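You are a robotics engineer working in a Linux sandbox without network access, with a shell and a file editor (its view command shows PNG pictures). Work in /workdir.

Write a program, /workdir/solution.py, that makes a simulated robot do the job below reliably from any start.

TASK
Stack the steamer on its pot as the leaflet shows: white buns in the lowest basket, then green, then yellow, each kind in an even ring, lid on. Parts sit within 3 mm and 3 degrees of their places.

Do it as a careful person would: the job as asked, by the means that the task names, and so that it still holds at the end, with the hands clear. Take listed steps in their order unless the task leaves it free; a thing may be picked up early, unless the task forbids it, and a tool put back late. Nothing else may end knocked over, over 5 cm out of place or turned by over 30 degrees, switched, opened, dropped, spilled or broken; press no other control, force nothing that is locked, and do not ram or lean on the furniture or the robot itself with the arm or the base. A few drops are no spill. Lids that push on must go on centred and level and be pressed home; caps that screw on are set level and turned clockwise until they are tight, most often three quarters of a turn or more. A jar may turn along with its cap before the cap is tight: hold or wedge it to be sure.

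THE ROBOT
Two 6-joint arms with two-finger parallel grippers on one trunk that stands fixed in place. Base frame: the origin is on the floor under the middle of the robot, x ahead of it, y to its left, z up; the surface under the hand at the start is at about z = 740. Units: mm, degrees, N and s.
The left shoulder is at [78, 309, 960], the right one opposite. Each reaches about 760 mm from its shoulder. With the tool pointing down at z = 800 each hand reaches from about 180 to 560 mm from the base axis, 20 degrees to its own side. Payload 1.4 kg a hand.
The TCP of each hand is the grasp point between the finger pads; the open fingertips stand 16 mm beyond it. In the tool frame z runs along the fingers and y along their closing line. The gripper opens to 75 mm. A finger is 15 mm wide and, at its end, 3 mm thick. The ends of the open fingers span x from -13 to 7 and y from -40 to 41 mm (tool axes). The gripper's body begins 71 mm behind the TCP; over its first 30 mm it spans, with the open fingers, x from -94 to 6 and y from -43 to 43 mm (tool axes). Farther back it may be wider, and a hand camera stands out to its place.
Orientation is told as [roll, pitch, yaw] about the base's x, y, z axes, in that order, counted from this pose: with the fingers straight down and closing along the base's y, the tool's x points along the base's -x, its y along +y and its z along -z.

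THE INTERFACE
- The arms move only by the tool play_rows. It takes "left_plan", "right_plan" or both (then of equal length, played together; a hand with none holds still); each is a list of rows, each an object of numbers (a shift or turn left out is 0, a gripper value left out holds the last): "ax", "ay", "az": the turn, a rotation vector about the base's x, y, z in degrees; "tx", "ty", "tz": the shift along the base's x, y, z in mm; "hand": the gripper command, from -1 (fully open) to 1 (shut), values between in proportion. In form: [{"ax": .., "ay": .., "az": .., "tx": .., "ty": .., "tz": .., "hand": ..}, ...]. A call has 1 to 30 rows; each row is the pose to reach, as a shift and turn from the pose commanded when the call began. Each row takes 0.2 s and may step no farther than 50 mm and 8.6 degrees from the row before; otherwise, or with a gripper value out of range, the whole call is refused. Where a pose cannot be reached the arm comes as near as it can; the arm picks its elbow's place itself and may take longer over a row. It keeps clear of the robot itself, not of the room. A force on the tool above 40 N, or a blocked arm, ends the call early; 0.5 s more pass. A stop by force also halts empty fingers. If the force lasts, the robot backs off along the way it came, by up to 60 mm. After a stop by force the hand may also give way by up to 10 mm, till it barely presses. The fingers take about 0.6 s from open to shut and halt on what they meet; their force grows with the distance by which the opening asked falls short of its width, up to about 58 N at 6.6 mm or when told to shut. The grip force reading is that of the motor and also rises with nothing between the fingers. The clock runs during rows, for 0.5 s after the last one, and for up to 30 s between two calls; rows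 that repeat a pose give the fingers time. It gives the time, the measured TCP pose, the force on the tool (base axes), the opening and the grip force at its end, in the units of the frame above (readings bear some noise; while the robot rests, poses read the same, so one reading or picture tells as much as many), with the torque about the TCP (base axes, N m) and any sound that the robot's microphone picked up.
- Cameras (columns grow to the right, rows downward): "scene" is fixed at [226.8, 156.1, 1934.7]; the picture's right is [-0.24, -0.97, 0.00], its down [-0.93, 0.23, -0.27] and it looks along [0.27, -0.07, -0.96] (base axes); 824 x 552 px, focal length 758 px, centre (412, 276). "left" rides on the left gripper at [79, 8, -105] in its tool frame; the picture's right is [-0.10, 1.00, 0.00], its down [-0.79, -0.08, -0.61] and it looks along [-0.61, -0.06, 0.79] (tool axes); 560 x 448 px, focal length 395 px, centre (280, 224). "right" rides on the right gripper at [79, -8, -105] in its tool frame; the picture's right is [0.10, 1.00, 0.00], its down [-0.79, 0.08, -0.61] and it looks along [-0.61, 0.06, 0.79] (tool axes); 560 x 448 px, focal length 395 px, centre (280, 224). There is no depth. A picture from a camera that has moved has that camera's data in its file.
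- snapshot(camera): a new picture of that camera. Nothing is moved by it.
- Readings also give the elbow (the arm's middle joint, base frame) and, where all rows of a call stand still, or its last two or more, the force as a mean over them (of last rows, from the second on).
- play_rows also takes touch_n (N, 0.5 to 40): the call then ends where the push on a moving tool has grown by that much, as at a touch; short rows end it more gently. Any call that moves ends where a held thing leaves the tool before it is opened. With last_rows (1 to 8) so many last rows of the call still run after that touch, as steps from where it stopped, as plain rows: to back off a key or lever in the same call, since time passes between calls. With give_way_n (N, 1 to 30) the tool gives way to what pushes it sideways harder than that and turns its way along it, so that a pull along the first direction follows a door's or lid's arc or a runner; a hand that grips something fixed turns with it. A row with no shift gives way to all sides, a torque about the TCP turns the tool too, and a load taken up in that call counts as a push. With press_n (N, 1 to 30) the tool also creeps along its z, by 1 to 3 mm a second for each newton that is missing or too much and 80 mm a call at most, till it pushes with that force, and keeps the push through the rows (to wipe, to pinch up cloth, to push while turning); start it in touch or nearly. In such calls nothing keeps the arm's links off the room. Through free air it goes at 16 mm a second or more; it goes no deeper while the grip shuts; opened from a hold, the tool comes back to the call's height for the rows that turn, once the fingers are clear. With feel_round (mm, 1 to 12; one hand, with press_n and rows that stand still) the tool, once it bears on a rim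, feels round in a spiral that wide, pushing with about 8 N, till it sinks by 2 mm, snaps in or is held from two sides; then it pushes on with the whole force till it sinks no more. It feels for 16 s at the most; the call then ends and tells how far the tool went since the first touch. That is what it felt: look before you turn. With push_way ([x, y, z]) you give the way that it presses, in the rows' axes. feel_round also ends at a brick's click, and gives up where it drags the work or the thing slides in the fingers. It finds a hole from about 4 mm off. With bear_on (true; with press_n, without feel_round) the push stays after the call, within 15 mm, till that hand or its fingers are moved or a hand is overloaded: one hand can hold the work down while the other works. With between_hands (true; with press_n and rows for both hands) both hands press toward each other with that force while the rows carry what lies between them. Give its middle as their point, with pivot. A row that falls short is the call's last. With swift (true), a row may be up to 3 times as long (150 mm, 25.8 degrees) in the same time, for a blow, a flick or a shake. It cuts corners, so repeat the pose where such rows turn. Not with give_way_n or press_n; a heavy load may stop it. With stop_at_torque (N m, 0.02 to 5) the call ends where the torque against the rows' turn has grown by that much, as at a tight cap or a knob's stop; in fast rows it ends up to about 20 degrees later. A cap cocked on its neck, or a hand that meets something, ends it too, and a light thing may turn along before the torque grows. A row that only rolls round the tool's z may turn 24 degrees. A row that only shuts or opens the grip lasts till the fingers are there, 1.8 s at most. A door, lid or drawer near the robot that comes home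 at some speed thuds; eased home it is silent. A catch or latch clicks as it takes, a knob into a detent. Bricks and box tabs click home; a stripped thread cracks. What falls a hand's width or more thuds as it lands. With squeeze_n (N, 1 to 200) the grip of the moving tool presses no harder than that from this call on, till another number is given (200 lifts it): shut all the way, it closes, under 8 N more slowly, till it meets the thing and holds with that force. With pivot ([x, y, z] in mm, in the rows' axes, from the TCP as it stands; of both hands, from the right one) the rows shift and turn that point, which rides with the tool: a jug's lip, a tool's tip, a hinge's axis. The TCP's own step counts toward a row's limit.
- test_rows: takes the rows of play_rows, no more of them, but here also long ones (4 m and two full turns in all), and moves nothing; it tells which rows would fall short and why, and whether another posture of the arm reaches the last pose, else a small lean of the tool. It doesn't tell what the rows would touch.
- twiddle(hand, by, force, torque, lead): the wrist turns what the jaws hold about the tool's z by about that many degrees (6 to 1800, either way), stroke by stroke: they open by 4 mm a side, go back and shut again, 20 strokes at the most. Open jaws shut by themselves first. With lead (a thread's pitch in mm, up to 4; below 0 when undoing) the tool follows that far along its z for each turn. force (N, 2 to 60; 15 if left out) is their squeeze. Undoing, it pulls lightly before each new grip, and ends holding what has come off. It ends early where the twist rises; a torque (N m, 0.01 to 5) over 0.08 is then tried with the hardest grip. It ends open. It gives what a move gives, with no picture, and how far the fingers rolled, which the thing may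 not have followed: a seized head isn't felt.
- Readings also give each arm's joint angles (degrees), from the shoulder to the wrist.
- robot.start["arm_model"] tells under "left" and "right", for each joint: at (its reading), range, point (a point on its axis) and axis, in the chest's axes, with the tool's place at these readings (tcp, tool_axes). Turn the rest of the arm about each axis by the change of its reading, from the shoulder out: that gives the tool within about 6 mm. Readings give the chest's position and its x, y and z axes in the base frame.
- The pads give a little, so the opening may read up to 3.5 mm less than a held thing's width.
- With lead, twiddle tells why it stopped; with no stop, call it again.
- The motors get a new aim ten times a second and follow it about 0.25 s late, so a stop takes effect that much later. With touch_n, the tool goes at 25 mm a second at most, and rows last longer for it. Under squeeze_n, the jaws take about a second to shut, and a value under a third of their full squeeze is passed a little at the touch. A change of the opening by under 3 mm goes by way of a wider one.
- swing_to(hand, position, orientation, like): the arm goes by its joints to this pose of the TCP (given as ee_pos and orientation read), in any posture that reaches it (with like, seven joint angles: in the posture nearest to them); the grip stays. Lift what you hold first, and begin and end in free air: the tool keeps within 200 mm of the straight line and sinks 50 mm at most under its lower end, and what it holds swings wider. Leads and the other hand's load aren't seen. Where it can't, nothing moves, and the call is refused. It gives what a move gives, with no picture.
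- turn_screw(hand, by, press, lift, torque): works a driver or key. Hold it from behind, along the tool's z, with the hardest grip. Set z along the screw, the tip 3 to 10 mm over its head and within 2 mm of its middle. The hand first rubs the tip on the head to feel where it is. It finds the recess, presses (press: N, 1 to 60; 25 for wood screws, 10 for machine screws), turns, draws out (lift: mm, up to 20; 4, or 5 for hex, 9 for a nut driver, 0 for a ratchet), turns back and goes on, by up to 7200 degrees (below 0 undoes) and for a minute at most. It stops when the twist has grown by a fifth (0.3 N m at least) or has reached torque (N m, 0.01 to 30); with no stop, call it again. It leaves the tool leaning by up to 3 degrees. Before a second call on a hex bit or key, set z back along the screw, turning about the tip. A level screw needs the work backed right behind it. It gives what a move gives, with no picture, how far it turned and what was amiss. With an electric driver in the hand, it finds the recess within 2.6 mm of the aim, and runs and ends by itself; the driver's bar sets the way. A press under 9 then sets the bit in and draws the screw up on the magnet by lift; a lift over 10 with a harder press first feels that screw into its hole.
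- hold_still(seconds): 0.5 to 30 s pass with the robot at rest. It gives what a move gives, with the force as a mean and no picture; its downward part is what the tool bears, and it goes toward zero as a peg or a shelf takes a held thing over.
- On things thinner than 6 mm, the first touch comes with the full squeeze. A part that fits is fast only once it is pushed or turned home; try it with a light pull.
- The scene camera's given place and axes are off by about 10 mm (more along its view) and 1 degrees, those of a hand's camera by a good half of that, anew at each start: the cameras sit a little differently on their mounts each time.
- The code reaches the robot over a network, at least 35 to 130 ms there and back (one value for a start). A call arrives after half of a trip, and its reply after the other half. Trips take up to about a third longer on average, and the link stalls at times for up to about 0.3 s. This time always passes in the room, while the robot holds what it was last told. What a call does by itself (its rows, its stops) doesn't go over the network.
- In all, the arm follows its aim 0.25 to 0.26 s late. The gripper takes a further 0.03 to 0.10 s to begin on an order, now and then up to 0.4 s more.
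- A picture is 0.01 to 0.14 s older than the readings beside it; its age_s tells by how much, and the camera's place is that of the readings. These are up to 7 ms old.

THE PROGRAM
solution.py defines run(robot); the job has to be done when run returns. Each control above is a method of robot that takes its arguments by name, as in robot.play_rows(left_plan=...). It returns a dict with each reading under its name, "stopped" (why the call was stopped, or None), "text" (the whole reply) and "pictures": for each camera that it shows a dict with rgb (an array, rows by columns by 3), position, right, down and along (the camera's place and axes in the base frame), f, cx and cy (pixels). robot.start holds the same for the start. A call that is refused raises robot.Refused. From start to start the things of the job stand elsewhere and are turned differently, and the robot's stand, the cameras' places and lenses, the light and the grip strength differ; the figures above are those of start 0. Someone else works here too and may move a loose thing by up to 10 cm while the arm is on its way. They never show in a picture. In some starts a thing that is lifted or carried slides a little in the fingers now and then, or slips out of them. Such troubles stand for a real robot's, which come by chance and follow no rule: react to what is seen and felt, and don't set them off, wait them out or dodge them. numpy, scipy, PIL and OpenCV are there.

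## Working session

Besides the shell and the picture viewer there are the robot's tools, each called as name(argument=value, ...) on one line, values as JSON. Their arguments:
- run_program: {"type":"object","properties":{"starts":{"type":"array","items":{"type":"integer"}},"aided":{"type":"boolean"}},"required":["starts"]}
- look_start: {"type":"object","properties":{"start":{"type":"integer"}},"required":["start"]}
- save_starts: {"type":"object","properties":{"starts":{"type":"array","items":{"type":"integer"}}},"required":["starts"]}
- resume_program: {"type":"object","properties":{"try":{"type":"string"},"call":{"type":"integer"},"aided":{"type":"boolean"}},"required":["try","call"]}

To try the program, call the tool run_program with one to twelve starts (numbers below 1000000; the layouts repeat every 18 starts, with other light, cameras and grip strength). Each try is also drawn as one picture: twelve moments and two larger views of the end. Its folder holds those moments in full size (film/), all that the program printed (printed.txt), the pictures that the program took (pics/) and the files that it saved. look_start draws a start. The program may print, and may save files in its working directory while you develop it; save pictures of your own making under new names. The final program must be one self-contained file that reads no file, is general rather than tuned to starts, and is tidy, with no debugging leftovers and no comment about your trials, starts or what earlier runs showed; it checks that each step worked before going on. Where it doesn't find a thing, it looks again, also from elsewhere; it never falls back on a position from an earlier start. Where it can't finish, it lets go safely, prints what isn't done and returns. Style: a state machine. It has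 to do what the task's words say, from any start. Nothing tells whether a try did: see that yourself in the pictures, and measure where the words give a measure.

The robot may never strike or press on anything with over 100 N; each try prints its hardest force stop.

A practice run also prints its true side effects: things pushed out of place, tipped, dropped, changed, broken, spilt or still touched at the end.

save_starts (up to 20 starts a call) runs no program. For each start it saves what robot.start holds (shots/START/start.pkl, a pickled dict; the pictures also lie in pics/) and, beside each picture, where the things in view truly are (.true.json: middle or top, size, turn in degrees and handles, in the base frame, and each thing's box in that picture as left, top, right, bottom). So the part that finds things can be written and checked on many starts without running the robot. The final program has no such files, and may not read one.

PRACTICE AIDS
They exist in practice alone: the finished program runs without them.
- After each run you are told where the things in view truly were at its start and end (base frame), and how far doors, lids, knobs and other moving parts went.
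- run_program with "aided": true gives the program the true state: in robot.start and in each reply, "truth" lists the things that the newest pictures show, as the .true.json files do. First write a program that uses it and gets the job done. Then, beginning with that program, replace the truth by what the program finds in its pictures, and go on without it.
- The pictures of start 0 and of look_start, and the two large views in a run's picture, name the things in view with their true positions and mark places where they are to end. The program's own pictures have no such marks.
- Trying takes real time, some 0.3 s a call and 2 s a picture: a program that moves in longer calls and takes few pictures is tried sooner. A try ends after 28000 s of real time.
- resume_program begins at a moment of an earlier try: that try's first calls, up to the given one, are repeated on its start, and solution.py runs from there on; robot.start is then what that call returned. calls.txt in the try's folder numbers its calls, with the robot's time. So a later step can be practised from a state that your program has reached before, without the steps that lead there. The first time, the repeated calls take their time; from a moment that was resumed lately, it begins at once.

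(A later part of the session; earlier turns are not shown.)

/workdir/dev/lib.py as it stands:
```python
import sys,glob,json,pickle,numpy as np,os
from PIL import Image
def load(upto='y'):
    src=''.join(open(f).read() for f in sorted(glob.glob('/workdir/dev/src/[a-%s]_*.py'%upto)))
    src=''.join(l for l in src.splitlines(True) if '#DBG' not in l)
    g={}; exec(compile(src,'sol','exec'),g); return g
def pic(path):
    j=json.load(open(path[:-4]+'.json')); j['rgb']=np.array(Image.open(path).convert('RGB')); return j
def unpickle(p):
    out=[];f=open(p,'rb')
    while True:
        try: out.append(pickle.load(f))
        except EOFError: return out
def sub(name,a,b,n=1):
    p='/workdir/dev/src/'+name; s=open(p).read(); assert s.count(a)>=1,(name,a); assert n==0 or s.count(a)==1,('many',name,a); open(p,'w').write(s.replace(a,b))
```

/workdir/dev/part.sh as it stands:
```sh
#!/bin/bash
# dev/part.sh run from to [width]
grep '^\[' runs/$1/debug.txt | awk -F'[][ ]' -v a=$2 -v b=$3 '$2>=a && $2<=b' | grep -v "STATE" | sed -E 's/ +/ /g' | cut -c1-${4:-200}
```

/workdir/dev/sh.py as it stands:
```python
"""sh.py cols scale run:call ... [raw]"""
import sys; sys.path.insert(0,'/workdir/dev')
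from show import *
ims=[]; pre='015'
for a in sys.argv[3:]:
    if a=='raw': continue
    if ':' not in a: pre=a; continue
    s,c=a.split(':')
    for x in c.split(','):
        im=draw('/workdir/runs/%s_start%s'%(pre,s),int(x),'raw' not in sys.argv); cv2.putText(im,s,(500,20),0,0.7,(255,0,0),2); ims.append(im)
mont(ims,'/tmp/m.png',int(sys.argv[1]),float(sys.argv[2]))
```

run_program(starts=[72,74,75,76,79,80,81,82,86,88,89,92], aided=true)

```text
start 72: the program ran to its end; ended at 1388 s after 853 calls; force stops 0; side effects: none; picture: runs/017_start72/film.png
truly, at the start (base frame, mm): steamer pot middle [513.0, 140.0, 777.0], turned -90.0 degrees; bamboo basket middle [406.0, 350.0, 771.0], turned -91.0 degrees; pork bun middle [643.0, -216.0, 754.0], turned -123.0 degrees; pork bun middle [343.0, 110.0, 754.0], turned 163.0 degrees; pork bun middle [439.0, -22.0, 758.0], turned 69.0 degrees; pork bun middle [407.0, -235.0, 758.0], turned -134.0 degrees; pork bun middle [362.0, -3.0, 758.0], turned -137.0 degrees; spinach bun middle [352.0, -319.0, 754.0], turned -174.0 degrees; spinach bun middle [596.0, -298.0, 754.0], turned -58.0 degrees; spinach bun middle [523.0, -358.0, 754.0], turned -78.0 degrees; spinach bun middle [405.0, -158.0, 758.0], turned -32.0 degrees; spinach bun middle [563.0, -130.0, 758.0], turned 91.0 degrees; bamboo basket middle [572.0, 347.0, 771.0], turned -41.0 degrees; open dumpling middle [652.0, -32.0, 755.0], turned 96.0 degrees; open dumpling middle [346.0, 184.0, 755.0], turned -29.0 degrees; open dumpling middle [342.0, -123.0, 759.0], turned -5.0 degrees
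truly, at the end (base frame, mm): steamer pot middle [513.0, 140.0, 777.0], turned -90.0 degrees; bamboo basket middle [512.0, 140.0, 835.0], turned -91.0 degrees; bamboo basket middle [512.0, 140.0, 882.0], turned -91.0 degrees; bamboo basket middle [512.0, 140.0, 929.0], turned -91.0 degrees; bamboo lid middle [513.0, 140.0, 975.0], turned -90.0 degrees; parts tray middle [490.0, 432.0, 746.0], turned -91.0 degrees
The steamer is stacked and filled.

start 74: the program ran to its end; ended at 1088 s after 700 calls; force stops 0; side effects: none; picture: runs/017_start74/film.png
truly, at the start (base frame, mm): steamer pot middle [474.0, 234.0, 777.0], turned -92.0 degrees; bamboo basket middle [343.0, 432.0, 771.0], turned -89.0 degrees; pork bun middle [254.0, -27.0, 754.0], turned -74.0 degrees; pork bun middle [440.0, -287.0, 754.0], turned 50.0 degrees; pork bun middle [411.0, 86.0, 758.0], turned -141.0 degrees; pork bun middle [597.0, 40.0, 754.0], turned 47.0 degrees; bamboo basket middle [341.0, 598.0, 771.0], turned -64.0 degrees; spinach bun middle [403.0, 21.0, 758.0], turned 150.0 degrees; spinach bun middle [513.0, -42.0, 758.0], turned -50.0 degrees; spinach bun middle [314.0, 173.0, 754.0], turned 104.0 degrees; spinach bun middle [470.0, 69.0, 758.0], turned 173.0 degrees; spinach bun middle [308.0, 87.0, 758.0], turned 27.0 degrees; bamboo basket middle [509.0, 434.0, 771.0], turned -39.0 degrees; open dumpling middle [376.0, -37.0, 759.0], turned -129.0 degrees; open dumpling middle [322.0, 30.0, 759.0], turned -88.0 degrees; open dumpling middle [302.0, 234.0, 755.0], turned -30.0 degrees
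truly, at the end (base frame, mm): steamer pot middle [474.0, 234.0, 777.0], turned -92.0 degrees; bamboo basket middle [473.0, 233.0, 835.0], turned -93.0 degrees; bamboo basket middle [473.0, 233.0, 882.0], turned -93.0 degrees; bamboo basket middle [474.0, 233.0, 929.0], turned -93.0 degrees; bamboo lid middle [473.0, 234.0, 975.0], turned -92.0 degrees; parts tray middle [425.0, 516.0, 746.0], turned -89.0 degrees
The steamer is stacked and filled.

start 75: the program ran to its end; ended at 2032 s after 1307 calls; force stops 0; side effects: none; picture: runs/017_start75/film.png
truly, at the start (base frame, mm): steamer pot middle [463.0, 90.0, 777.0], turned -90.0 degrees; bamboo basket middle [346.0, 301.0, 771.0], turned -87.0 degrees; pork bun middle [398.0, -53.0, 758.0], turned 103.0 degrees; pork bun middle [591.0, -166.0, 754.0], turned -160.0 degrees; pork bun middle [430.0, -301.0, 758.0], turned 70.0 degrees; pork bun middle [256.0, -98.0, 754.0], turned 32.0 degrees; pork bun middle [311.0, 151.0, 754.0], turned -96.0 degrees; bamboo basket middle [337.0, 467.0, 771.0], turned -62.0 degrees; spinach bun middle [328.0, -234.0, 758.0], turned 6.0 degrees; spinach bun middle [602.0, -251.0, 754.0], turned -104.0 degrees; spinach bun middle [290.0, 40.0, 754.0], turned -89.0 degrees; spinach bun middle [546.0, -268.0, 758.0], turned 162.0 degrees; spinach bun middle [488.0, -219.0, 758.0], turned -165.0 degrees; bamboo basket middle [512.0, 310.0, 771.0], turned -37.0 degrees; open dumpling middle [413.0, -203.0, 759.0], turned -3.0 degrees; open dumpling middle [526.0, -51.0, 759.0], turned -30.0 degrees
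truly, at the end (base frame, mm): steamer pot middle [463.0, 90.0, 777.0], turned -90.0 degrees; bamboo basket middle [463.0, 89.0, 835.0], turned -91.0 degrees; bamboo basket middle [463.0, 90.0, 882.0], turned -90.0 degrees; bamboo basket middle [463.0, 91.0, 929.0], turned -89.0 degrees; bamboo lid middle [463.0, 90.0, 975.0], turned -90.0 degrees; parts tray middle [425.0, 388.0, 746.0], turned -87.0 degrees; parts tray middle [423.0, -171.0, 746.0], turned -90.0 degrees
The steamer is stacked and filled.

start 76: the program ran to its end; ended at 1375 s after 791 calls; force stops 0; side effects: none; picture: runs/017_start76/film.png
truly, at the start (base frame, mm): steamer pot middle [430.0, 28.0, 777.0], turned -90.0 degrees; bamboo basket middle [285.0, 257.0, 771.0], turned -95.0 degrees; pork bun middle [552.0, -141.0, 754.0], turned 143.0 degrees; pork bun middle [375.0, -267.0, 758.0], turned -178.0 degrees; pork bun middle [353.0, -178.0, 758.0], turned 94.0 degrees; pork bun middle [481.0, -351.0, 758.0], turned 172.0 degrees; pork bun middle [292.0, -145.0, 758.0], turned 91.0 degrees; bamboo basket middle [298.0, 422.0, 771.0], turned -70.0 degrees; spinach bun middle [681.0, -190.0, 754.0], turned 163.0 degrees; spinach bun middle [282.0, -240.0, 758.0], turned 102.0 degrees; spinach bun middle [420.0, -207.0, 758.0], turned -30.0 degrees; spinach bun middle [422.0, -514.0, 754.0], turned 80.0 degrees; spinach bun middle [499.0, -277.0, 758.0], turned 73.0 degrees; bamboo basket middle [451.0, 244.0, 771.0], turned -45.0 degrees; open dumpling middle [251.0, -350.0, 759.0], turned 103.0 degrees; open dumpling middle [481.0, -197.0, 759.0], turned 17.0 degrees
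truly, at the end (base frame, mm): steamer pot middle [430.0, 28.0, 777.0], turned -90.0 degrees; bamboo basket middle [430.0, 28.0, 835.0], turned -90.0 degrees; bamboo basket middle [430.0, 29.0, 882.0], turned -90.0 degrees; bamboo basket middle [429.0, 28.0, 929.0], turned -90.0 degrees; bamboo lid middle [429.0, 28.0, 975.0], turned 90.0 degrees; parts tray middle [374.0, 333.0, 746.0], turned -95.0 degrees; parts tray middle [373.0, -221.0, 746.0], turned -90.0 degrees
The steamer is stacked and filled.

start 79: the program ran to its end; ended at 1468 s after 968 calls; force stops 0; side effects: none; picture: runs/017_start79/film.png
truly, at the start (base frame, mm): steamer pot middle [553.0, 183.0, 777.0], turned -88.0 degrees; bamboo basket middle [457.0, 385.0, 771.0], turned -90.0 degrees; pork bun middle [390.0, 191.0, 754.0], turned -165.0 degrees; pork bun middle [581.0, -263.0, 754.0], turned -159.0 degrees; pork bun middle [569.0, -155.0, 758.0], turned -161.0 degrees; pork bun middle [488.0, -118.0, 758.0], turned -89.0 degrees; pork bun middle [640.0, 36.0, 758.0], turned -81.0 degrees; bamboo basket middle [457.0, 551.0, 771.0], turned -65.0 degrees; spinach bun middle [410.0, -98.0, 758.0], turned 133.0 degrees; spinach bun middle [376.0, -250.0, 754.0], turned -143.0 degrees; spinach bun middle [455.0, -283.0, 754.0], turned 147.0 degrees; spinach bun middle [701.0, -150.0, 754.0], turned 177.0 degrees; spinach bun middle [638.0, -149.0, 758.0], turned -147.0 degrees; bamboo basket middle [623.0, 385.0, 771.0], turned -40.0 degrees; open dumpling middle [653.0, -24.0, 759.0], turned -121.0 degrees; open dumpling middle [344.0, -57.0, 755.0], turned 164.0 degrees
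truly, at the end (base frame, mm): steamer pot middle [553.0, 183.0, 777.0], turned -88.0 degrees; bamboo basket middle [553.0, 183.0, 835.0], turned -88.0 degrees; bamboo basket middle [552.0, 182.0, 882.0], turned -88.0 degrees; bamboo basket middle [552.0, 181.0, 929.0], turned -88.0 degrees; bamboo lid middle [553.0, 180.0, 975.0], turned -88.0 degrees; parts tray middle [540.0, 468.0, 746.0], turned -90.0 degrees
The steamer is stacked and filled.

start 80: the program ran to its end; ended at 1317 s after 810 calls; force stops 0; side effects: none; picture: runs/017_start80/film.png
truly, at the start (base frame, mm): steamer pot middle [398.0, 232.0, 777.0], turned -89.0 degrees; bamboo basket middle [294.0, 448.0, 771.0], turned -88.0 degrees; pork bun middle [316.0, -188.0, 754.0], turned 127.0 degrees; pork bun middle [473.0, -90.0, 758.0], turned 121.0 degrees; pork bun middle [321.0, 1.0, 758.0], turned -170.0 degrees; pork bun middle [376.0, -151.0, 758.0], turned 149.0 degrees; bamboo basket middle [288.0, 614.0, 771.0], turned -63.0 degrees; spinach bun middle [205.0, 96.0, 754.0], turned -145.0 degrees; spinach bun middle [208.0, 166.0, 754.0], turned 109.0 degrees; spinach bun middle [552.0, 46.0, 754.0], turned 156.0 degrees; spinach bun middle [345.0, -52.0, 758.0], turned 18.0 degrees; spinach bun middle [329.0, 108.0, 758.0], turned 134.0 degrees; bamboo basket middle [460.0, 454.0, 771.0], turned -38.0 degrees; open dumpling middle [246.0, -147.0, 759.0], turned -166.0 degrees; open dumpling middle [230.0, 222.0, 755.0], turned 164.0 degrees; open dumpling middle [556.0, -24.0, 755.0], turned -40.0 degrees
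truly, at the end (base frame, mm): steamer pot middle [398.0, 232.0, 777.0], turned -89.0 degrees; bamboo basket middle [398.0, 232.0, 835.0], turned -89.0 degrees; bamboo basket middle [397.0, 231.0, 882.0], turned -90.0 degrees; bamboo basket middle [397.0, 231.0, 929.0], turned -89.0 degrees; bamboo lid middle [398.0, 232.0, 975.0], turned -90.0 degrees; parts tray middle [374.0, 534.0, 746.0], turned -88.0 degrees
The steamer is stacked and filled.

start 81: the program ran to its end; ended at 1170 s after 710 calls; force stops 0; side effects: none; picture: runs/017_start81/film.png
truly, at the start (base frame, mm): steamer pot middle [463.0, 140.0, 777.0], turned -90.0 degrees; bamboo basket middle [336.0, 353.0, 771.0], turned -91.0 degrees; pork bun middle [301.0, 72.0, 754.0], turned -71.0 degrees; pork bun middle [316.0, -131.0, 758.0], turned -116.0 degrees; pork bun middle [292.0, 131.0, 754.0], turned 21.0 degrees; pork bun middle [435.0, -310.0, 754.0], turned 126.0 degrees; pork bun middle [321.0, -9.0, 758.0], turned -165.0 degrees; bamboo basket middle [321.0, 511.0, 771.0], turned -1.0 degrees; spinach bun middle [254.0, -3.0, 754.0], turned -13.0 degrees; spinach bun middle [376.0, -39.0, 758.0], turned -180.0 degrees; spinach bun middle [283.0, 209.0, 754.0], turned -68.0 degrees; spinach bun middle [650.0, -171.0, 754.0], turned -55.0 degrees; spinach bun middle [251.0, -227.0, 754.0], turned 48.0 degrees; bamboo basket middle [502.0, 350.0, 771.0], turned -41.0 degrees; open dumpling middle [554.0, -242.0, 759.0], turned -64.0 degrees; open dumpling middle [469.0, -167.0, 759.0], turned 86.0 degrees
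truly, at the end (base frame, mm): steamer pot middle [463.0, 140.0, 777.0], turned -90.0 degrees; bamboo basket middle [463.0, 140.0, 835.0], turned -90.0 degrees; bamboo basket middle [463.0, 140.0, 882.0], turned -90.0 degrees; bamboo basket middle [463.0, 140.0, 929.0], turned -90.0 degrees; bamboo lid middle [462.0, 140.0, 975.0], turned -90.0 degrees; parts tray middle [420.0, 435.0, 746.0], turned -91.0 degrees; parts tray middle [423.0, -121.0, 746.0], turned -90.0 degrees
The steamer is stacked and filled.

start 82: the program ran to its end; ended at 1313 s after 808 calls; force stops 0; side effects: none; picture: runs/017_start82/film.png
truly, at the start (base frame, mm): steamer pot middle [513.0, 190.0, 777.0], turned -90.0 degrees; bamboo basket middle [391.0, 408.0, 771.0], turned -93.0 degrees; pork bun middle [557.0, -21.0, 758.0], turned 100.0 degrees; pork bun middle [385.0, -106.0, 758.0], turned 120.0 degrees; pork bun middle [324.0, 154.0, 754.0], turned -97.0 degrees; pork bun middle [504.0, -78.0, 758.0], turned -79.0 degrees; pork bun middle [656.0, 66.0, 754.0], turned 174.0 degrees; bamboo basket middle [401.0, 574.0, 771.0], turned -68.0 degrees; spinach bun middle [343.0, -29.0, 758.0], turned -156.0 degrees; spinach bun middle [442.0, -238.0, 754.0], turned 67.0 degrees; spinach bun middle [305.0, 44.0, 754.0], turned -142.0 degrees; spinach bun middle [660.0, -59.0, 754.0], turned -97.0 degrees; spinach bun middle [442.0, 13.0, 758.0], turned -31.0 degrees; bamboo basket middle [557.0, 399.0, 771.0], turned -43.0 degrees; open dumpling middle [358.0, -258.0, 755.0], turned -136.0 degrees; open dumpling middle [335.0, 251.0, 755.0], turned 142.0 degrees
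truly, at the end (base frame, mm): steamer pot middle [513.0, 190.0, 777.0], turned -90.0 degrees; bamboo basket middle [513.0, 189.0, 835.0], turned -91.0 degrees; bamboo basket middle [514.0, 188.0, 882.0], turned -90.0 degrees; bamboo basket middle [513.0, 189.0, 929.0], turned -90.0 degrees; bamboo lid middle [513.0, 189.0, 975.0], turned -90.0 degrees; parts tray middle [479.0, 486.0, 746.0], turned -93.0 degrees
The steamer is stacked and filled.

start 86: the program ran to its end; ended at 1336 s after 837 calls; force stops 0; side effects: none; picture: runs/017_start86/film.png
truly, at the start (base frame, mm): steamer pot middle [487.0, 82.0, 777.0], turned -89.0 degrees; bamboo basket middle [350.0, 288.0, 771.0], turned -91.0 degrees; pork bun middle [321.0, 148.0, 754.0], turned 113.0 degrees; pork bun middle [500.0, -350.0, 754.0], turned 71.0 degrees; pork bun middle [375.0, -356.0, 754.0], turned 178.0 degrees; pork bun middle [522.0, -253.0, 758.0], turned 90.0 degrees; bamboo basket middle [353.0, 454.0, 771.0], turned -66.0 degrees; spinach bun middle [293.0, -283.0, 758.0], turned 30.0 degrees; spinach bun middle [547.0, -161.0, 758.0], turned -116.0 degrees; spinach bun middle [463.0, -106.0, 758.0], turned 10.0 degrees; spinach bun middle [592.0, -80.0, 754.0], turned -128.0 degrees; spinach bun middle [254.0, -184.0, 754.0], turned 100.0 degrees; bamboo basket middle [516.0, 285.0, 771.0], turned -41.0 degrees; open dumpling middle [251.0, -49.0, 755.0], turned 67.0 degrees; open dumpling middle [253.0, 12.0, 755.0], turned 169.0 degrees; open dumpling middle [427.0, -273.0, 759.0], turned 98.0 degrees
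truly, at the end (base frame, mm): steamer pot middle [487.0, 82.0, 777.0], turned -88.0 degrees; bamboo basket middle [486.0, 82.0, 835.0], turned -89.0 degrees; bamboo basket middle [486.0, 82.0, 882.0], turned -89.0 degrees; bamboo basket middle [486.0, 81.0, 929.0], turned -89.0 degrees; bamboo lid middle [487.0, 80.0, 975.0], turned -89.0 degrees; parts tray middle [434.0, 369.0, 746.0], turned -91.0 degrees; parts tray middle [423.0, -171.0, 746.0], turned -90.0 degrees
The steamer is stacked and filled.

start 88: the program ran to its end; ended at 1799 s after 962 calls; force stops 0; side effects: none; picture: runs/017_start88/film.png
truly, at the start (base frame, mm): steamer pot middle [513.0, 90.0, 777.0], turned -90.0 degrees; bamboo basket middle [384.0, 291.0, 771.0], turned -89.0 degrees; pork bun middle [435.0, -129.0, 758.0], turned -42.0 degrees; pork bun middle [341.0, -361.0, 754.0], turned -142.0 degrees; pork bun middle [506.0, -100.0, 758.0], turned -113.0 degrees; pork bun middle [444.0, -281.0, 758.0], turned -91.0 degrees; pork bun middle [649.0, -90.0, 754.0], turned 169.0 degrees; bamboo basket middle [383.0, 457.0, 771.0], turned -64.0 degrees; spinach bun middle [328.0, 83.0, 754.0], turned -56.0 degrees; spinach bun middle [541.0, -452.0, 754.0], turned 148.0 degrees; spinach bun middle [387.0, -278.0, 758.0], turned 44.0 degrees; spinach bun middle [752.0, -192.0, 754.0], turned -45.0 degrees; spinach bun middle [561.0, -54.0, 758.0], turned -87.0 degrees; bamboo basket middle [550.0, 293.0, 771.0], turned -39.0 degrees; open dumpling middle [651.0, -327.0, 755.0], turned -126.0 degrees; open dumpling middle [545.0, -212.0, 759.0], turned -65.0 degrees
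truly, at the end (base frame, mm): steamer pot middle [513.0, 90.0, 777.0], turned -90.0 degrees; bamboo basket middle [513.0, 89.0, 835.0], turned -91.0 degrees; pork bun middle [550.0, 90.0, 833.0], turned -25.0 degrees; pork bun middle [482.0, 67.0, 833.0], turned -35.0 degrees; pork bun middle [525.0, 54.0, 833.0], turned 144.0 degrees; bamboo basket middle [513.0, 91.0, 882.0], turned -90.0 degrees; spinach bun middle [481.0, 114.0, 880.0], turned -57.0 degrees; spinach bun middle [525.0, 54.0, 880.0], turned -117.0 degrees; spinach bun middle [524.0, 126.0, 880.0], turned 137.0 degrees; spinach bun middle [764.0, -191.0, 754.0], turned -42.0 degrees; spinach bun middle [480.0, 68.0, 880.0], turned -42.0 degrees; bamboo basket middle [550.0, 293.0, 771.0], turned -39.0 degrees; open dumpling middle [651.0, -327.0, 755.0], turned -126.0 degrees; open dumpling middle [545.0, -212.0, 759.0], turned -65.0 degrees; open dumpling middle [298.0, -84.0, 755.0], turned -27.0 degrees; open dumpling middle [463.0, -193.0, 759.0], turned -40.0 degrees
Not done: the green buns, the basket for the yellow buns, the yellow buns, the lid. Last trouble: the next part is not found or cannot be gripped.

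start 89: the program ran to its end; ended at 1405 s after 865 calls; force stops 0; side effects: none; picture: runs/017_start89/film.png
truly, at the start (base frame, mm): steamer pot middle [463.0, 240.0, 777.0], turned -90.0 degrees; bamboo basket middle [349.0, 466.0, 771.0], turned -95.0 degrees; pork bun middle [305.0, 251.0, 754.0], turned -150.0 degrees; pork bun middle [596.0, -124.0, 754.0], turned 129.0 degrees; pork bun middle [599.0, -47.0, 754.0], turned -140.0 degrees; pork bun middle [388.0, -111.0, 758.0], turned -23.0 degrees; pork bun middle [255.0, 178.0, 754.0], turned -153.0 degrees; bamboo basket middle [363.0, 632.0, 771.0], turned -70.0 degrees; spinach bun middle [250.0, 67.0, 754.0], turned 85.0 degrees; spinach bun middle [453.0, 14.0, 758.0], turned -73.0 degrees; spinach bun middle [513.0, 32.0, 758.0], turned -12.0 degrees; spinach bun middle [311.0, -151.0, 758.0], turned -61.0 degrees; spinach bun middle [468.0, -205.0, 754.0], turned 80.0 degrees; bamboo basket middle [515.0, 453.0, 771.0], turned -45.0 degrees; open dumpling middle [397.0, 24.0, 759.0], turned 90.0 degrees; open dumpling middle [611.0, 65.0, 755.0], turned 97.0 degrees
truly, at the end (base frame, mm): steamer pot middle [463.0, 240.0, 777.0], turned -90.0 degrees; bamboo basket middle [463.0, 240.0, 835.0], turned -91.0 degrees; bamboo basket middle [463.0, 240.0, 882.0], turned -91.0 degrees; bamboo basket middle [463.0, 241.0, 929.0], turned -90.0 degrees; bamboo lid middle [462.0, 242.0, 975.0], turned -90.0 degrees; parts tray middle [439.0, 542.0, 746.0], turned -95.0 degrees
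The steamer is stacked and filled.

start 92: the program ran to its end; ended at 1331 s after 821 calls; force stops 0; side effects: none; picture: runs/017_start92/film.png
truly, at the start (base frame, mm): steamer pot middle [474.0, 234.0, 777.0], turned -92.0 degrees; bamboo basket middle [343.0, 432.0, 771.0], turned -89.0 degrees; pork bun middle [254.0, -27.0, 754.0], turned -74.0 degrees; pork bun middle [440.0, -287.0, 754.0], turned 50.0 degrees; pork bun middle [411.0, 86.0, 758.0], turned -141.0 degrees; pork bun middle [711.0, 18.0, 754.0], turned 73.0 degrees; pork bun middle [597.0, 40.0, 754.0], turned 47.0 degrees; bamboo basket middle [341.0, 598.0, 771.0], turned -64.0 degrees; spinach bun middle [403.0, 21.0, 758.0], turned 150.0 degrees; spinach bun middle [513.0, -42.0, 758.0], turned -50.0 degrees; spinach bun middle [314.0, 173.0, 754.0], turned 104.0 degrees; spinach bun middle [470.0, 69.0, 758.0], turned 173.0 degrees; spinach bun middle [308.0, 87.0, 758.0], turned 27.0 degrees; bamboo basket middle [509.0, 434.0, 771.0], turned -39.0 degrees; open dumpling middle [376.0, -37.0, 759.0], turned -129.0 degrees; open dumpling middle [322.0, 30.0, 759.0], turned -88.0 degrees
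truly, at the end (base frame, mm): steamer pot middle [474.0, 234.0, 777.0], turned -92.0 degrees; bamboo basket middle [474.0, 233.0, 835.0], turned -93.0 degrees; bamboo basket middle [474.0, 233.0, 882.0], turned -92.0 degrees; bamboo basket middle [473.0, 233.0, 929.0], turned -92.0 degrees; bamboo lid middle [472.0, 234.0, 975.0], turned -92.0 degrees; parts tray middle [425.0, 516.0, 746.0], turned -89.0 degrees
The steamer is stacked and filled.
```

```bash
cd /workdir; python3 dev/acc.py $(cd runs; ls -d 017_*) | cut -c1-260; for r in runs/017_*; do echo $r; grep -h TROUBLE $r/debug.txt | cut -c1-110 | head -14; done
```

```text
72 [-1, 0]-1 [-1, 0]-1 [-1, 0]-1 | w 1.7 2.0 | g 2.2 1.8 
    [ 1. -0.1 0.6] True  ; [ 0.6 -0.1 0.6] True  ; [ 1.1 -1. -0.1] True  ; [-1.5 -0.4 0.1] True  ; [ 0.2 -0.2 0.2] True 
74 [-1, -1]-1 [-1, -1]-1 [0, -1]-1 | w 2.0 1.2 | g 2.7 1.4 | y 1.5 1.8 
    [ 0.8 -0.1 0.4] True  ; [1.5 0.1 0.7] True  ; [0.5 0.5 0.3] True  ; [ 1.3 -0.1 0. ] True 
75 [0, -1]-1 [0, 0]+0 [0, 1]+1 | w 1.0 1.9 | g 0.9 0.9 
    [-0.2 1.1 0.7] True  ; [-0.3 0.4 0.4] True  ; [ 0.7 -1.1 -0.3] True  ; [ 1.6 -1.2 0.8] True  ; [ 2.1 -1.9 0.2] True  ; [ 2.7 -2.1 0.6] True  ; [ 1.7 -3.6 -0.2] True  ; [ 0.5 0.1 -0. ] False 
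76 [0, 0]+0 [0, 1]+0 [-1, 0]+0 | w 1.9 1.9 | g 1.2 1.4 
    [-0.2 0.4 0.6] True  ; [-0.4 -0.4 0.5] True  ; [-1.7 -0.3 0.2] True  ; [ 0.4 -0.1 0.2] True  ; [-0.2 0.5 0.6] True 
79 [0, 0]+0 [-1, -1]+0 [-1, -2]+0 | w 1.8 1.8 | g 2.6 1.9 
    [ 0.6 -0. 0.3] True  ; [ 1.3 -0.1 0. ] True  ; [0.6 0.6 0.3] True  ; [1.5 0.1 0.1] True  ; [ 3.7 -0.3 0.8] True  ; [ 4.6 -0.1 0.7] True  ; [0.3 1. 0.4] False 
80 [0, 0]+0 [-1, -1]-1 [-1, -1]+0 | w 2.7 2.7 | g 1.0 1.3 
    [0.2 0.3 0.3] True  ; [ 0.6 -0.2 0.6] True  ; [0.9 1.3 0.5] True  ; [-0. -0.8 0.3] True  ; [ 2.2 -0.3 -0.2] True  ; [ 2.7 -0.9 0.6] True  ; [ 2.2 -1.4 0.4] True  ; [ 1.7 -1.6 0.4] True 
81 [0, 0]+0 [0, 0]+0 [0, 0]+0 | w 1.6 1.6 | g 1.0 1.0 
    [-0.5 0.5 0.5] True  ; [ 0.5 0.2 -0.2] True  ; [-1.2 -0.2 0.4] True  ; [ 1.7 -0.3 0.1] True  ; [-0.8 -0.3 0.3] True 
82 [0, -1]-1 [1, -2]+0 [0, -1]+0 | w 2.6 1.3 | g 1.5 1.9 
    [0.6 0.7 0.4] True  ; [-0.1 1.6 0.7] True  ; [-1. 0.8 -0.4] True  ; [-1.4 1.7 0.1] True  ; [-0.7 0.6 -0. ] True  ; [0.8 1.5 0.3] True  ; [-0.8 -0.5 0. ] True 
86 [-1, 0]-1 [-1, 0]-1 [-1, -1]-1 | w 2.3 1.2 | g 1.7 1.8 | y 1.4 2.3 
    [0.7 0.3 0.4] True  ; [ 0.4 -0.5 0.9] True  ; [-1. -0.1 0.3] True  ; [ 1.6 -1.5 0.6] True  ; [ 2.5 -1.5 0.7] True  ; [-0.6 -2.3 0.2] True  ; [ 0.2 -1.5 0.6] True 
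88 [0, -1]-1 [0, 1]+0 | w 1.2 2.1 
    [0.6 0.3 0.4] True  ; [-0.5 -0.6 0.1] True 
89 [0, 0]-1 [0, 0]-1 [0, 1]+0 | w 1.4 1.0 | g 2.5 2.0 
    [0.7 0.1 0.1] True  ; [-0.4 0.9 0.3] True  ; [ 0.1 -0.6 -0.1] True  ; [0.5 1.7 0.5] True  ; [ 2.2 -1.2 -0.1] True  ; [ 2.7 -1.4 -0.1] True  ; [ 2.3 -1.9 -0.1] True  ; [ 0. 0.9 -0.1] False 
92 [0, -1]-1 [0, -1]+0 [-1, -1]+0 | w 1.4 1.6 | g 2.8 2.4 
    [0.6 0.5 0.6] True  ; [-0.7 0.5 0.2] True  ; [-0.2 1.2 0.5] True  ; [2.5 3.1 0.3] True  ; [ 0.5 0.5 -0.1] False 
runs/017_start72
[397 662 119] TROUBLE the hand does not get to the part 
[626 1013 163] TROUBLE the part does not sit true on the stack 
runs/017_start74
[222 365 78] TROUBLE the part is not in the hand 
runs/017_start75
[74 142 42] TROUBLE a bun was not where it had been seen 
[1159 1850 259] TROUBLE the part does not sit true on the stack 
[1190 1886 263] TROUBLE the part does not sit true on the stack 
[1235 1938 273] TROUBLE the part does not sit true on the stack 
[1269 1980 280] TROUBLE the part does not sit true on the stack 
runs/017_start76
[336 604 128] TROUBLE a bun was not where it had been seen 
[503 879 161] TROUBLE the part does not sit true on the stack 
[633 1096 185] TROUBLE the arm was stopped on its way 
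runs/017_start79
[856 1323 194] TROUBLE the part does not sit true on the stack 
[893 1371 203] TROUBLE the part does not sit true on the stack 
[930 1416 210] TROUBLE the part does not sit true on the stack 
runs/017_start80
[486 834 175] TROUBLE the part does not sit true on the stack 
[699 1174 224] TROUBLE the part does not sit true on the stack 
[731 1219 233] TROUBLE the part does not sit true on the stack 
[760 1257 242] TROUBLE the part does not sit true on the stack 
runs/017_start81
[677 1123 178] TROUBLE the part does not sit true on the stack 
runs/017_start82
[150 290 92] TROUBLE a bun was not where it had been seen 
[341 592 134] TROUBLE the part does not sit true on the stack 
[550 921 183] TROUBLE the part does not sit true on the stack 
[774 1266 219] TROUBLE the part does not sit true on the stack 
runs/017_start86
[731 1209 182] TROUBLE the part does not sit true on the stack 
[763 1245 187] TROUBLE the part does not sit true on the stack 
[802 1288 193] TROUBLE the part does not sit true on the stack 
runs/017_start88
[270 458 85] TROUBLE a bun was not where it had been seen 
[694 1149 187] TROUBLE the hand does not get to the part 
[714 1191 207] TROUBLE the hand does not get to the part 
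[715 1192 227] TROUBLE the next part is not found or cannot be gripped 
[752 1291 248] TROUBLE a bun was not where it had been seen 
[824 1430 292] TROUBLE the part is not in the hand 
[837 1460 314] TROUBLE the next part is not found or cannot be gripped 
[904 1599 363] TROUBLE the next part is not found or cannot be gripped 
[937 1698 386] TROUBLE a bun was not where it had been seen 
[941 1703 406] TROUBLE the next part is not found or cannot be gripped 
[960 1774 439] TROUBLE the next part is not found or cannot be gripped 
runs/017_start89
[382 679 159] TROUBLE the part is not in the hand 
[723 1237 253] TROUBLE the part does not sit true on the stack 
[756 1279 258] TROUBLE the part does not sit true on the stack 
[793 1319 265] TROUBLE the part does not sit true on the stack 
[826 1354 270] TROUBLE the part does not sit true on the stack 
runs/017_start92
[188 364 114] TROUBLE a bun was not where it had been seen 
[780 1271 250] TROUBLE the part does not sit true on the stack 
```

```bash
cd /workdir; dev/part.sh 017_start88 672 716 200 | head -90
```

```text
[672 1099 171] slide [ 0.6 0.3 40.3] [-0. -0. -0.] err [-2.1 2.6 -5.2] lag [ 1.2 -0.7 5.6]
[672 1099 171] set-down yaw 96.0 clear 4.5 tool (-66 40 -0)
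[674 1103 171] hold green [ 0.1 -0. 5.6] fit [1.2 0.2 5. ] 0.89 0.64
[674 1103 171] look left [524. 52. 938.] (-66 40 -0) jump [ 0.1 -0.2 -0.2] [-0. -0. -0.] b
[674 1103 171] truth ('b', [513.0, 91.0, 909.0, -90.0], [4.5, -3.5, -1.1], -0.9)
[675 1104 171] slide [ 3.2 1.9 -27.7] [0.3 0.1 0.4] err [-0.1 -1. -1.7] lag [ 2.8 2.8 -1.2]
[676 1105 171] slide [ 0. 0.8 -16.9] [-0. -0.2 0.1] err [-0. 0.7 -0.5] lag [ 2.8 2.1 -0.7]
[677 1106 171] slide [ 0. -0.8 -7.5] [ 0. -0. -0.] err [0.7 0.8 0.6] lag [ 2.1 1.2 -1.3]
[678 1107 171] slide [-0.5 -0.6 -0.4] [-0. -0.1 -0.1] err [0.7 0.5 0.7] lag [ 1.7 0.9 -1.8]
[679 1108 171] slide [-0.5 -0.4 -0.5] [-0. -0.1 -0. ] err [ 0.9 -0.8 -0.7] lag [ 0.9 1.9 -0.9]
[680 1109 172] slide [-0.7 0.6 0.5] [ 0. 0.3 -0. ] err [ 0.2 0.5 -0.9] lag [ 1. 1.2 -0.2]
[680 1109 172] set down [527.3 54.6 882.8] (-66 40 -0) w 31.8 13.8 F [-2.1, 0.3, -1.2] lag [ 1. 1.2 -0.2] [ 0.2 0.5 -0.9] ('held', [528.7, 51.5, 878.0])
[681 1110 172] released [527. 54.5 882.1] (-66 40 -0) w 39.5 0.0 F [0.7, 0.4, 0.4] lag [1.3 1.3 0.5] ('held', [528.4, 51.4, 877.3])
[682 1111 172] slide [ 0.3 0.2 12.7] [-0. -0. 0.1] err [-0.3 -0.3 -4.6] lag [1.6 1.7 5. ]
[683 1113 172] slide [ 0.4 0.8 45.6] [-0.1 -0.4 -0.1] err [ 1. -0.7 -2.4] lag [0.7 2.3 7.4]
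[686 1117 173] look left [489. 95. 987.] (-119 -8 12) jump [0.8 1.6 0.6] [ 0. -0.1 0.2] byyygggg
[686 1117 173] truth ('b', [513.0, 91.0, 909.0, -90.0], [4.3, -3.6, -1.0], -0.9) ('g', [481.0, 114.0, 879.0, -57.0], [5.0, -3.1, -0.5]) ('g', [480.0, 68.0, 879.0, -42.0], [4.6, -3.0, -1.2]) ('g', [525
[686 1117 173] CHECK green [[-0.8, 1.0, 0.5], [-1.6, -0.0, -0.2], [0.0, -0.6, -0.1], [-0.5, -1.4, -0.0]]
[686 1117 173] pot basket 2 expected [ 0.1 -0.8 -0.8] found None yaw -0.9
[687 1137 186] CHOSEN right green [ 751.4 -198.8 752.5] tool (0 53 0) goal [340. 16. 753.] None
[691 1145 187] look right [ 737. -200. 810.] (-0 53 0) jump [-0.9 -1.1 -0.8] [-0.1 0.2 -0.1] g
[692 1147 187] slide [ 1.5 1.1 -24.1] [-0. -0.1 0.1] err [-3.1 -0.9 -9.7] lag [3.9 0.9 0.7]
[693 1148 187] slide [ 3.4 1.1 -6.5] [ 0.2 -1.4 -0. ] err [6.3 1.4 9.8] lag [-2.7 -0.7 -8.9]
[693 1148 187] SHORT 0.9750000000000001
[694 1149 187] slide [ -6.6 -1.5 -17.6] [-0.5 2.4 -0. ] err [ 5.8 -2.3 8.4] lag [ -8.2 1.6 -16.9]
[694 1149 187] before grip [ 744. -201.2 770.2] (-0 54 -0) w 50.3 0.1 F [-3.7, -0.3, 3.2] lag [ -8.2 1.6 -16.9] [ 5.8 -2.3 8.4]
[694 1149 187] TROUBLE the hand does not get to the part 
[695 1150 187] slide [ 0. -0.1 15. ] [ 0. 0. -0.] err [0. 2. 6.] lag [ -8.2 -0.4 -22.9]
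[695 1150 205] CHOSEN right green [ 751.5 -199. 752.5] tool (0 53 0) goal [340. 16. 753.] None
[698 1172 205] look right [ 738. -199. 802.] (0 53 -0) jump [0. 0. 0.] [0. 0. 0.] 
[701 1177 206] look right [ 627. -206. 858.] (0 32 -1) jump [-1.4 -0.5 -2.1] [-0.1 0.4 -0.1] g
[704 1182 207] look right [ 737. -196. 816.] (-0 53 0) jump [0. 0. 0.] [0. 0. 0.] 
[705 1184 207] slide [ 0.9 -3.1 -26.9] [-0.3 0.3 -0.1] err [1.9 0.1 2.9] lag [ -0.4 -3.3 -11.8]
[705 1184 207] SHORT 0.375
[706 1185 207] slide [ -2.1 -0. -21.7] [-0.3 1. 0.2] err [ 0.3 -0. 8.6] lag [ 0.6 -3.2 -6.8]
[706 1185 207] SHORT 0.07500000000000001
[707 1186 207] slide [ -0.3 0.2 -16.6] [-0. 0.1 0.1] err [ 1. -0.3 16. ] lag [-0.1 -2.9 -7.5]
[708 1186 207] slide [ -0.7 0.3 -11.2] [-0. 0.1 0. ] err [-2.6 -1.1 0.3] lag [ 2.8 -1.8 -3. ]
[708 1186 207] SHORT 0.275
[709 1187 207] slide [ 1.8 0.8 -0.2] [ 0.1 -0.5 0.1] err [-3.8 -1.5 -7.7] lag [ 4.8 -1.1 4.8]
[710 1188 207] slide [2.9 1.2 5.3] [ 0.2 -1.1 0. ] err [ 3.8 1.5 11.9] lag [-0.4 -3.2 -9.3]
[710 1188 207] SHORT 0.875
[711 1189 207] slide [-2.8 -1.1 -8.3] [-0.2 1.1 -0. ] err [-2.1 -1.6 -6. ] lag [ 3.4 -0.9 1.3]
[712 1190 207] slide [1.5 1.2 4.2] [ 0.1 -0.6 0. ] err [2.6 0. 1.4] lag [ 0.3 -1.5 -1.9]
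[713 1190 207] slide [-1.7 -0. -1. ] [-0. 0.2 -0. ] err [ 2.2 -0.4 3.6] lag [-1.1 -1.1 -5.1]
[714 1191 207] slide [-1.5 0.2 -2.5] [-0. 0.2 0. ] err [ 2.9 -0.1 7.9] lag [ -3.6 -1.2 -11.8]
[714 1191 207] before grip [ 740.9 -199.1 769.7] (-0 55 0) w 49.6 0.2 F [-4.6, -0.1, 1.5] lag [ -3.6 -1.2 -11.8] [ 2.9 -0.1 7.9]
[714 1191 207] TROUBLE the hand does not get to the part 
[715 1192 207] slide [-0. -0.2 15. ] [ 0. -0. -0.] err [ -4.2 0.9 -12.3] lag [ 0.8 -2.1 0.4]
[715 1192 227] TROUBLE the next part is not found or cannot be gripped 
[716 1214 228] slide [-0. -0.2 15. ] [ 0. 0. -0.] err [-3.1 -1.2 -6.2] lag [ 3.8 -0.9 6.6]
```

```bash
cd /workdir; dev/part.sh 017_start88 795 826 200 | head -60; grep -n "errors" runs/017_start88/debug.txt | cut -c1-250
```

```text
[797 1372 273] look left [221. -76. 956.] (20 -15 -12) jump [ 0.9 0.3 -0.1] [ 0.1 -0.2 0.1] y
[801 1384 274] look right [533. -41. 967.] (-80 -22 12) jump [0.3 0.1 0.2] [ 0.1 -0.1 0. ] y
[804 1388 274] look right [ 424. -196. 966.] (-50 -15 12) jump [0.1 1.2 0.3] [ 0.2 -0.1 0.2] yyy
[807 1391 275] look right [ 418. -309. 966.] (-60 -15 12) jump [0.3 0.4 0.3] [ 0.1 -0.1 0. ] yyg
[810 1396 275] look right [ 662. -200. 859.] (-21 34 12) jump [ 0.6 -1.2 0.9] [-0.1 -0.2 -0.2] g
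[812 1399 276] look right [ 666. -217. 853.] (30 34 -12) jump [-0.1 0.9 -0.1] [0.1 0. 0.1] g
[812 1399 277] axis green upright 0.78 tipped 0.53 [-0.86 0.49 -0.16]
[812 1399 291] CHOSEN right green [ 753.4 -198.7 753. ] tool (6 53 0) goal [340. 16. 753.] None
[815 1420 292] look right [ 742. -198. 813.] (7 54 -0) jump [0.4 0.1 1.6] [ 0. -0.2 0. ] g
[816 1422 292] slide [ -2. -3. -25.4] [-0.1 1.1 -0.5] err [-2.4 0.1 -5.1] lag [ 0.8 -2.1 -1.6]
[816 1422 292] SHORT 0.875
[817 1422 292] slide [ 2.4 0.1 -12.5] [ 0.1 -0.5 0.3] err [ 1.6 -1.3 0.2] lag [-1.1 -0.9 -0.2]
[818 1423 292] slide [-1.6 1.3 -8.2] [-0.2 0.2 0.2] err [-0.5 -0.8 -1.5] lag [-0.4 -0.1 1.2]
[819 1424 292] slide [0.5 0.6 1. ] [ 0.1 -0.4 0. ] err [-1.1 -0.7 -4.2] lag [0.6 0.3 4.9]
[820 1425 292] slide [0.8 0.5 2.9] [ 0. -0.4 0. ] err [ 0.6 -0.4 0.2] lag [-0.2 0.5 3.4]
[820 1425 292] before grip [ 740.6 -201.4 762.3] (6 53 0) w 49.7 0.1 F [7.4, 1.7, -3.1] lag [-0.2 0.5 3.4] [ 0.6 -0.4 0.2]
[821 1425 292] between [5.2 1.8 0. ] 0.95 1.0 True
[822 1426 292] slide [ 2.2 1.2 -0.5] [ 0.1 -0.2 -0. ] err [-2.9 -0.4 4.7] lag [ 0. -0.2 -1.9]
[822 1426 292] SHORT 0.0
[822 1426 292] slide [-0.4 -0.1 -3.2] [-0.1 0.6 0. ] err [-2.9 -0.4 4.7] lag [ 0. -0.2 -1.9]
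[823 1429 292] gripped [ 743.7 -199.8 768.4] (6 54 -0) w 0.5 16.0 F [-2.9, -1.1, 1.0] lag [-1.2 0. -3.6] ('held', [758.5, -198.3, 752.7])
[823 1429 292] SHORT 0.875
[824 1430 292] slide [-0.1 -0.4 40. ] [0. 0. 0.] err [ -4.3 0.5 -20.6] lag [ 3.2 -0.5 11.9]
[824 1430 292] TROUBLE the part is not in the hand 
[824 1430 292] SHORT 0.025
[825 1431 292] slide [-0.1 -0.2 15. ] [0. 0. 0.] err [ 0.8 -0.2 -10.4] lag [ 2.2 -0.3 7.6]
32:[23 51 23]   errors left [-0.5, 0.5, -0.8, -1.4, 0.6, 1.7, -0.0, 0.0, -0.0, -0.0, 0.0, 0.0, 0.1, 0.1, 0.4, 0.7, 0.2, -1.2, 1.3, 3.9, 0.5, 0.1, 0.1, 0.1] [  82.6   13.  -106.1] 1.0
33:[23 51 23]   errors right [-1.5, -1.2, 0.7, -3.3, -2.7, -2.1, 0.0, 0.0, 0.0, 0.0, 0.0, -0.0, 0.1, 0.2, 0.5, 0.7, -0.5, -0.6, -8.1, 4.0, 1.5, -0.4, -0.2, -0.0] [ 74.   -8.9 -96.1] 0.984375
```

```bash
cd /workdir; python3 - <<'EOF'
import sys; sys.path.insert(0,'dev')
from lib import *
C=unpickle('runs/017_start88/calls.pkl'); last=None
for i,(n,k,o) in enumerate(C):
    for t in o.get('truth') or []:
        if t['name']=='spinach bun' and t['centre'][0]>700 and t['centre']!=last: print(i,t['centre'],t['yaw']); last=t['centre']
for i in list(range(690,696))+list(range(703,716))+list(range(814,826)):
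    n,k,o=C[i]
    if 'right_joint angles' in o: print(i,o['right_joint angles'],o['right_ee_pos'],o['right_wrist_force'],[l for l in o['text'].splitlines() if 'reach' in l])
print(C[0][2]['arm_model']['right']['range'])
EOF
python3 dev/sh.py 2 1 017 88:691,698,815,821
```

```text
0 [752.0, -192.0, 754.0] -45.0
823 [764.0, -191.0, 754.0] -42.0
690 [11.4, 81.9, 0.0, 23.2, 24.3, 100.4, 8.7] [741.3, -187.2, 805.9] [3.7, 1.0, 1.2] []
692 [11.4, 86.6, 0.0, 20.1, 24.0, 100.4, 8.7] [738.7, -186.8, 773.3] [-3.7, -1.7, 1.2] []
693 [11.5, 84.6, 0.0, 26.1, 16.2, 100.5, 8.7] [748.7, -184.1, 776.4] [11.9, 1.7, -3.0] []
694 [11.3, 89.9, 0.0, 16.4, 21.9, 100.8, 8.6] [747.7, -187.8, 767.2] [-3.7, -0.3, 3.2] []
695 [11.5, 87.7, 0.0, 16.3, 24.2, 100.8, 8.6] [747.7, -186.0, 788.2] [-2.1, 0.1, 2.6] []
703 [11.7, 81.9, 0.0, 22.0, 25.2, 100.4, 8.9] [741.9, -182.6, 811.9] [5.7, 1.4, 0.4] []
705 [11.4, 82.6, 0.0, 26.5, 19.3, 100.4, 8.7] [744.1, -185.5, 788.8] [4.8, 1.6, -1.0] []
706 [11.5, 84.6, 0.0, 24.6, 20.0, 100.4, 8.6] [742.3, -185.6, 775.7] [1.0, 0.5, 0.2] []
707 [11.4, 85.7, 0.0, 22.6, 21.0, 100.4, 8.6] [743.0, -185.9, 775.1] [6.2, 1.7, -1.0] []
708 [11.5, 86.0, 0.0, 24.9, 19.1, 100.5, 8.6] [739.4, -186.6, 759.4] [-9.7, -1.2, 1.9] []
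709 [11.4, 89.3, 0.0, 19.5, 22.2, 100.4, 8.6] [737.9, -187.1, 751.5] [-0.9, -0.7, 0.0] []
710 [11.6, 85.0, 0.0, 25.9, 16.9, 100.5, 8.6] [746.0, -183.9, 770.9] [-10.5, -2.2, 0.4] []
711 [11.4, 88.1, 0.0, 22.0, 20.0, 100.5, 8.6] [739.8, -187.1, 753.1] [-8.8, -2.0, 3.7] []
712 [11.5, 89.6, 0.0, 18.1, 21.4, 100.4, 8.5] [744.4, -185.4, 760.5] [4.2, 0.6, -3.2] []
713 [11.4, 88.6, 0.0, 19.5, 21.0, 100.4, 8.5] [744.1, -185.8, 762.7] [4.6, 1.7, -1.3] []
714 [11.4, 84.9, 0.0, 27.1, 15.9, 100.4, 8.6] [745.2, -185.4, 766.8] [-4.6, -0.1, 1.5] []
715 [11.6, 84.4, 0.0, 26.5, 18.5, 100.5, 8.5] [740.8, -184.7, 769.6] [1.3, 0.5, -0.7] []
814 [10.3, 81.8, 0.0, 23.8, 22.2, 94.4, 3.9] [746.7, -185.0, 808.4] [4.9, 1.2, 0.1] []
816 [10.3, 83.7, 0.0, 25.8, 20.3, 95.1, 4.3] [740.7, -188.1, 776.6] [10.5, 1.8, -3.3] []
817 [10.0, 87.0, 0.0, 22.2, 19.8, 94.6, 4.3] [744.6, -189.2, 764.3] [9.1, 1.4, -2.1] []
818 [10.1, 89.0, 0.0, 20.0, 21.0, 94.7, 4.1] [742.3, -188.7, 754.7] [-1.0, -0.2, 1.5] []
819 [10.1, 88.0, 0.0, 22.6, 19.1, 94.7, 4.2] [741.8, -188.6, 752.0] [-2.0, 0.2, -0.4] []
820 [10.1, 88.3, 0.0, 21.1, 19.9, 94.7, 4.2] [743.5, -188.3, 756.4] [7.4, 1.7, -3.1] []
822 [10.3, 86.7, 0.0, 24.1, 17.5, 94.7, 4.2] [745.5, -186.4, 761.2] [-5.4, -1.3, 1.1] []
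823 [10.3, 89.2, 0.0, 18.4, 21.0, 95.0, 4.3] [746.7, -186.6, 762.9] [-2.9, -1.1, 1.0] []
824 [10.4, 86.1, 0.0, 19.4, 24.3, 95.1, 4.3] [742.3, -186.4, 782.4] [-5.3, -1.8, 1.3] []
825 [10.4, 85.2, 0.0, 20.5, 23.7, 95.1, 4.3] [743.3, -186.6, 787.0] [-7.6, -1.1, 1.1] []
[[-148.0, 173.0], [-88.0, 118.0], [0.0, 0.0], [2.0, 175.0], [-88.0, 88.0], [2.0, 178.0], [-118.0, 118.0]]
```

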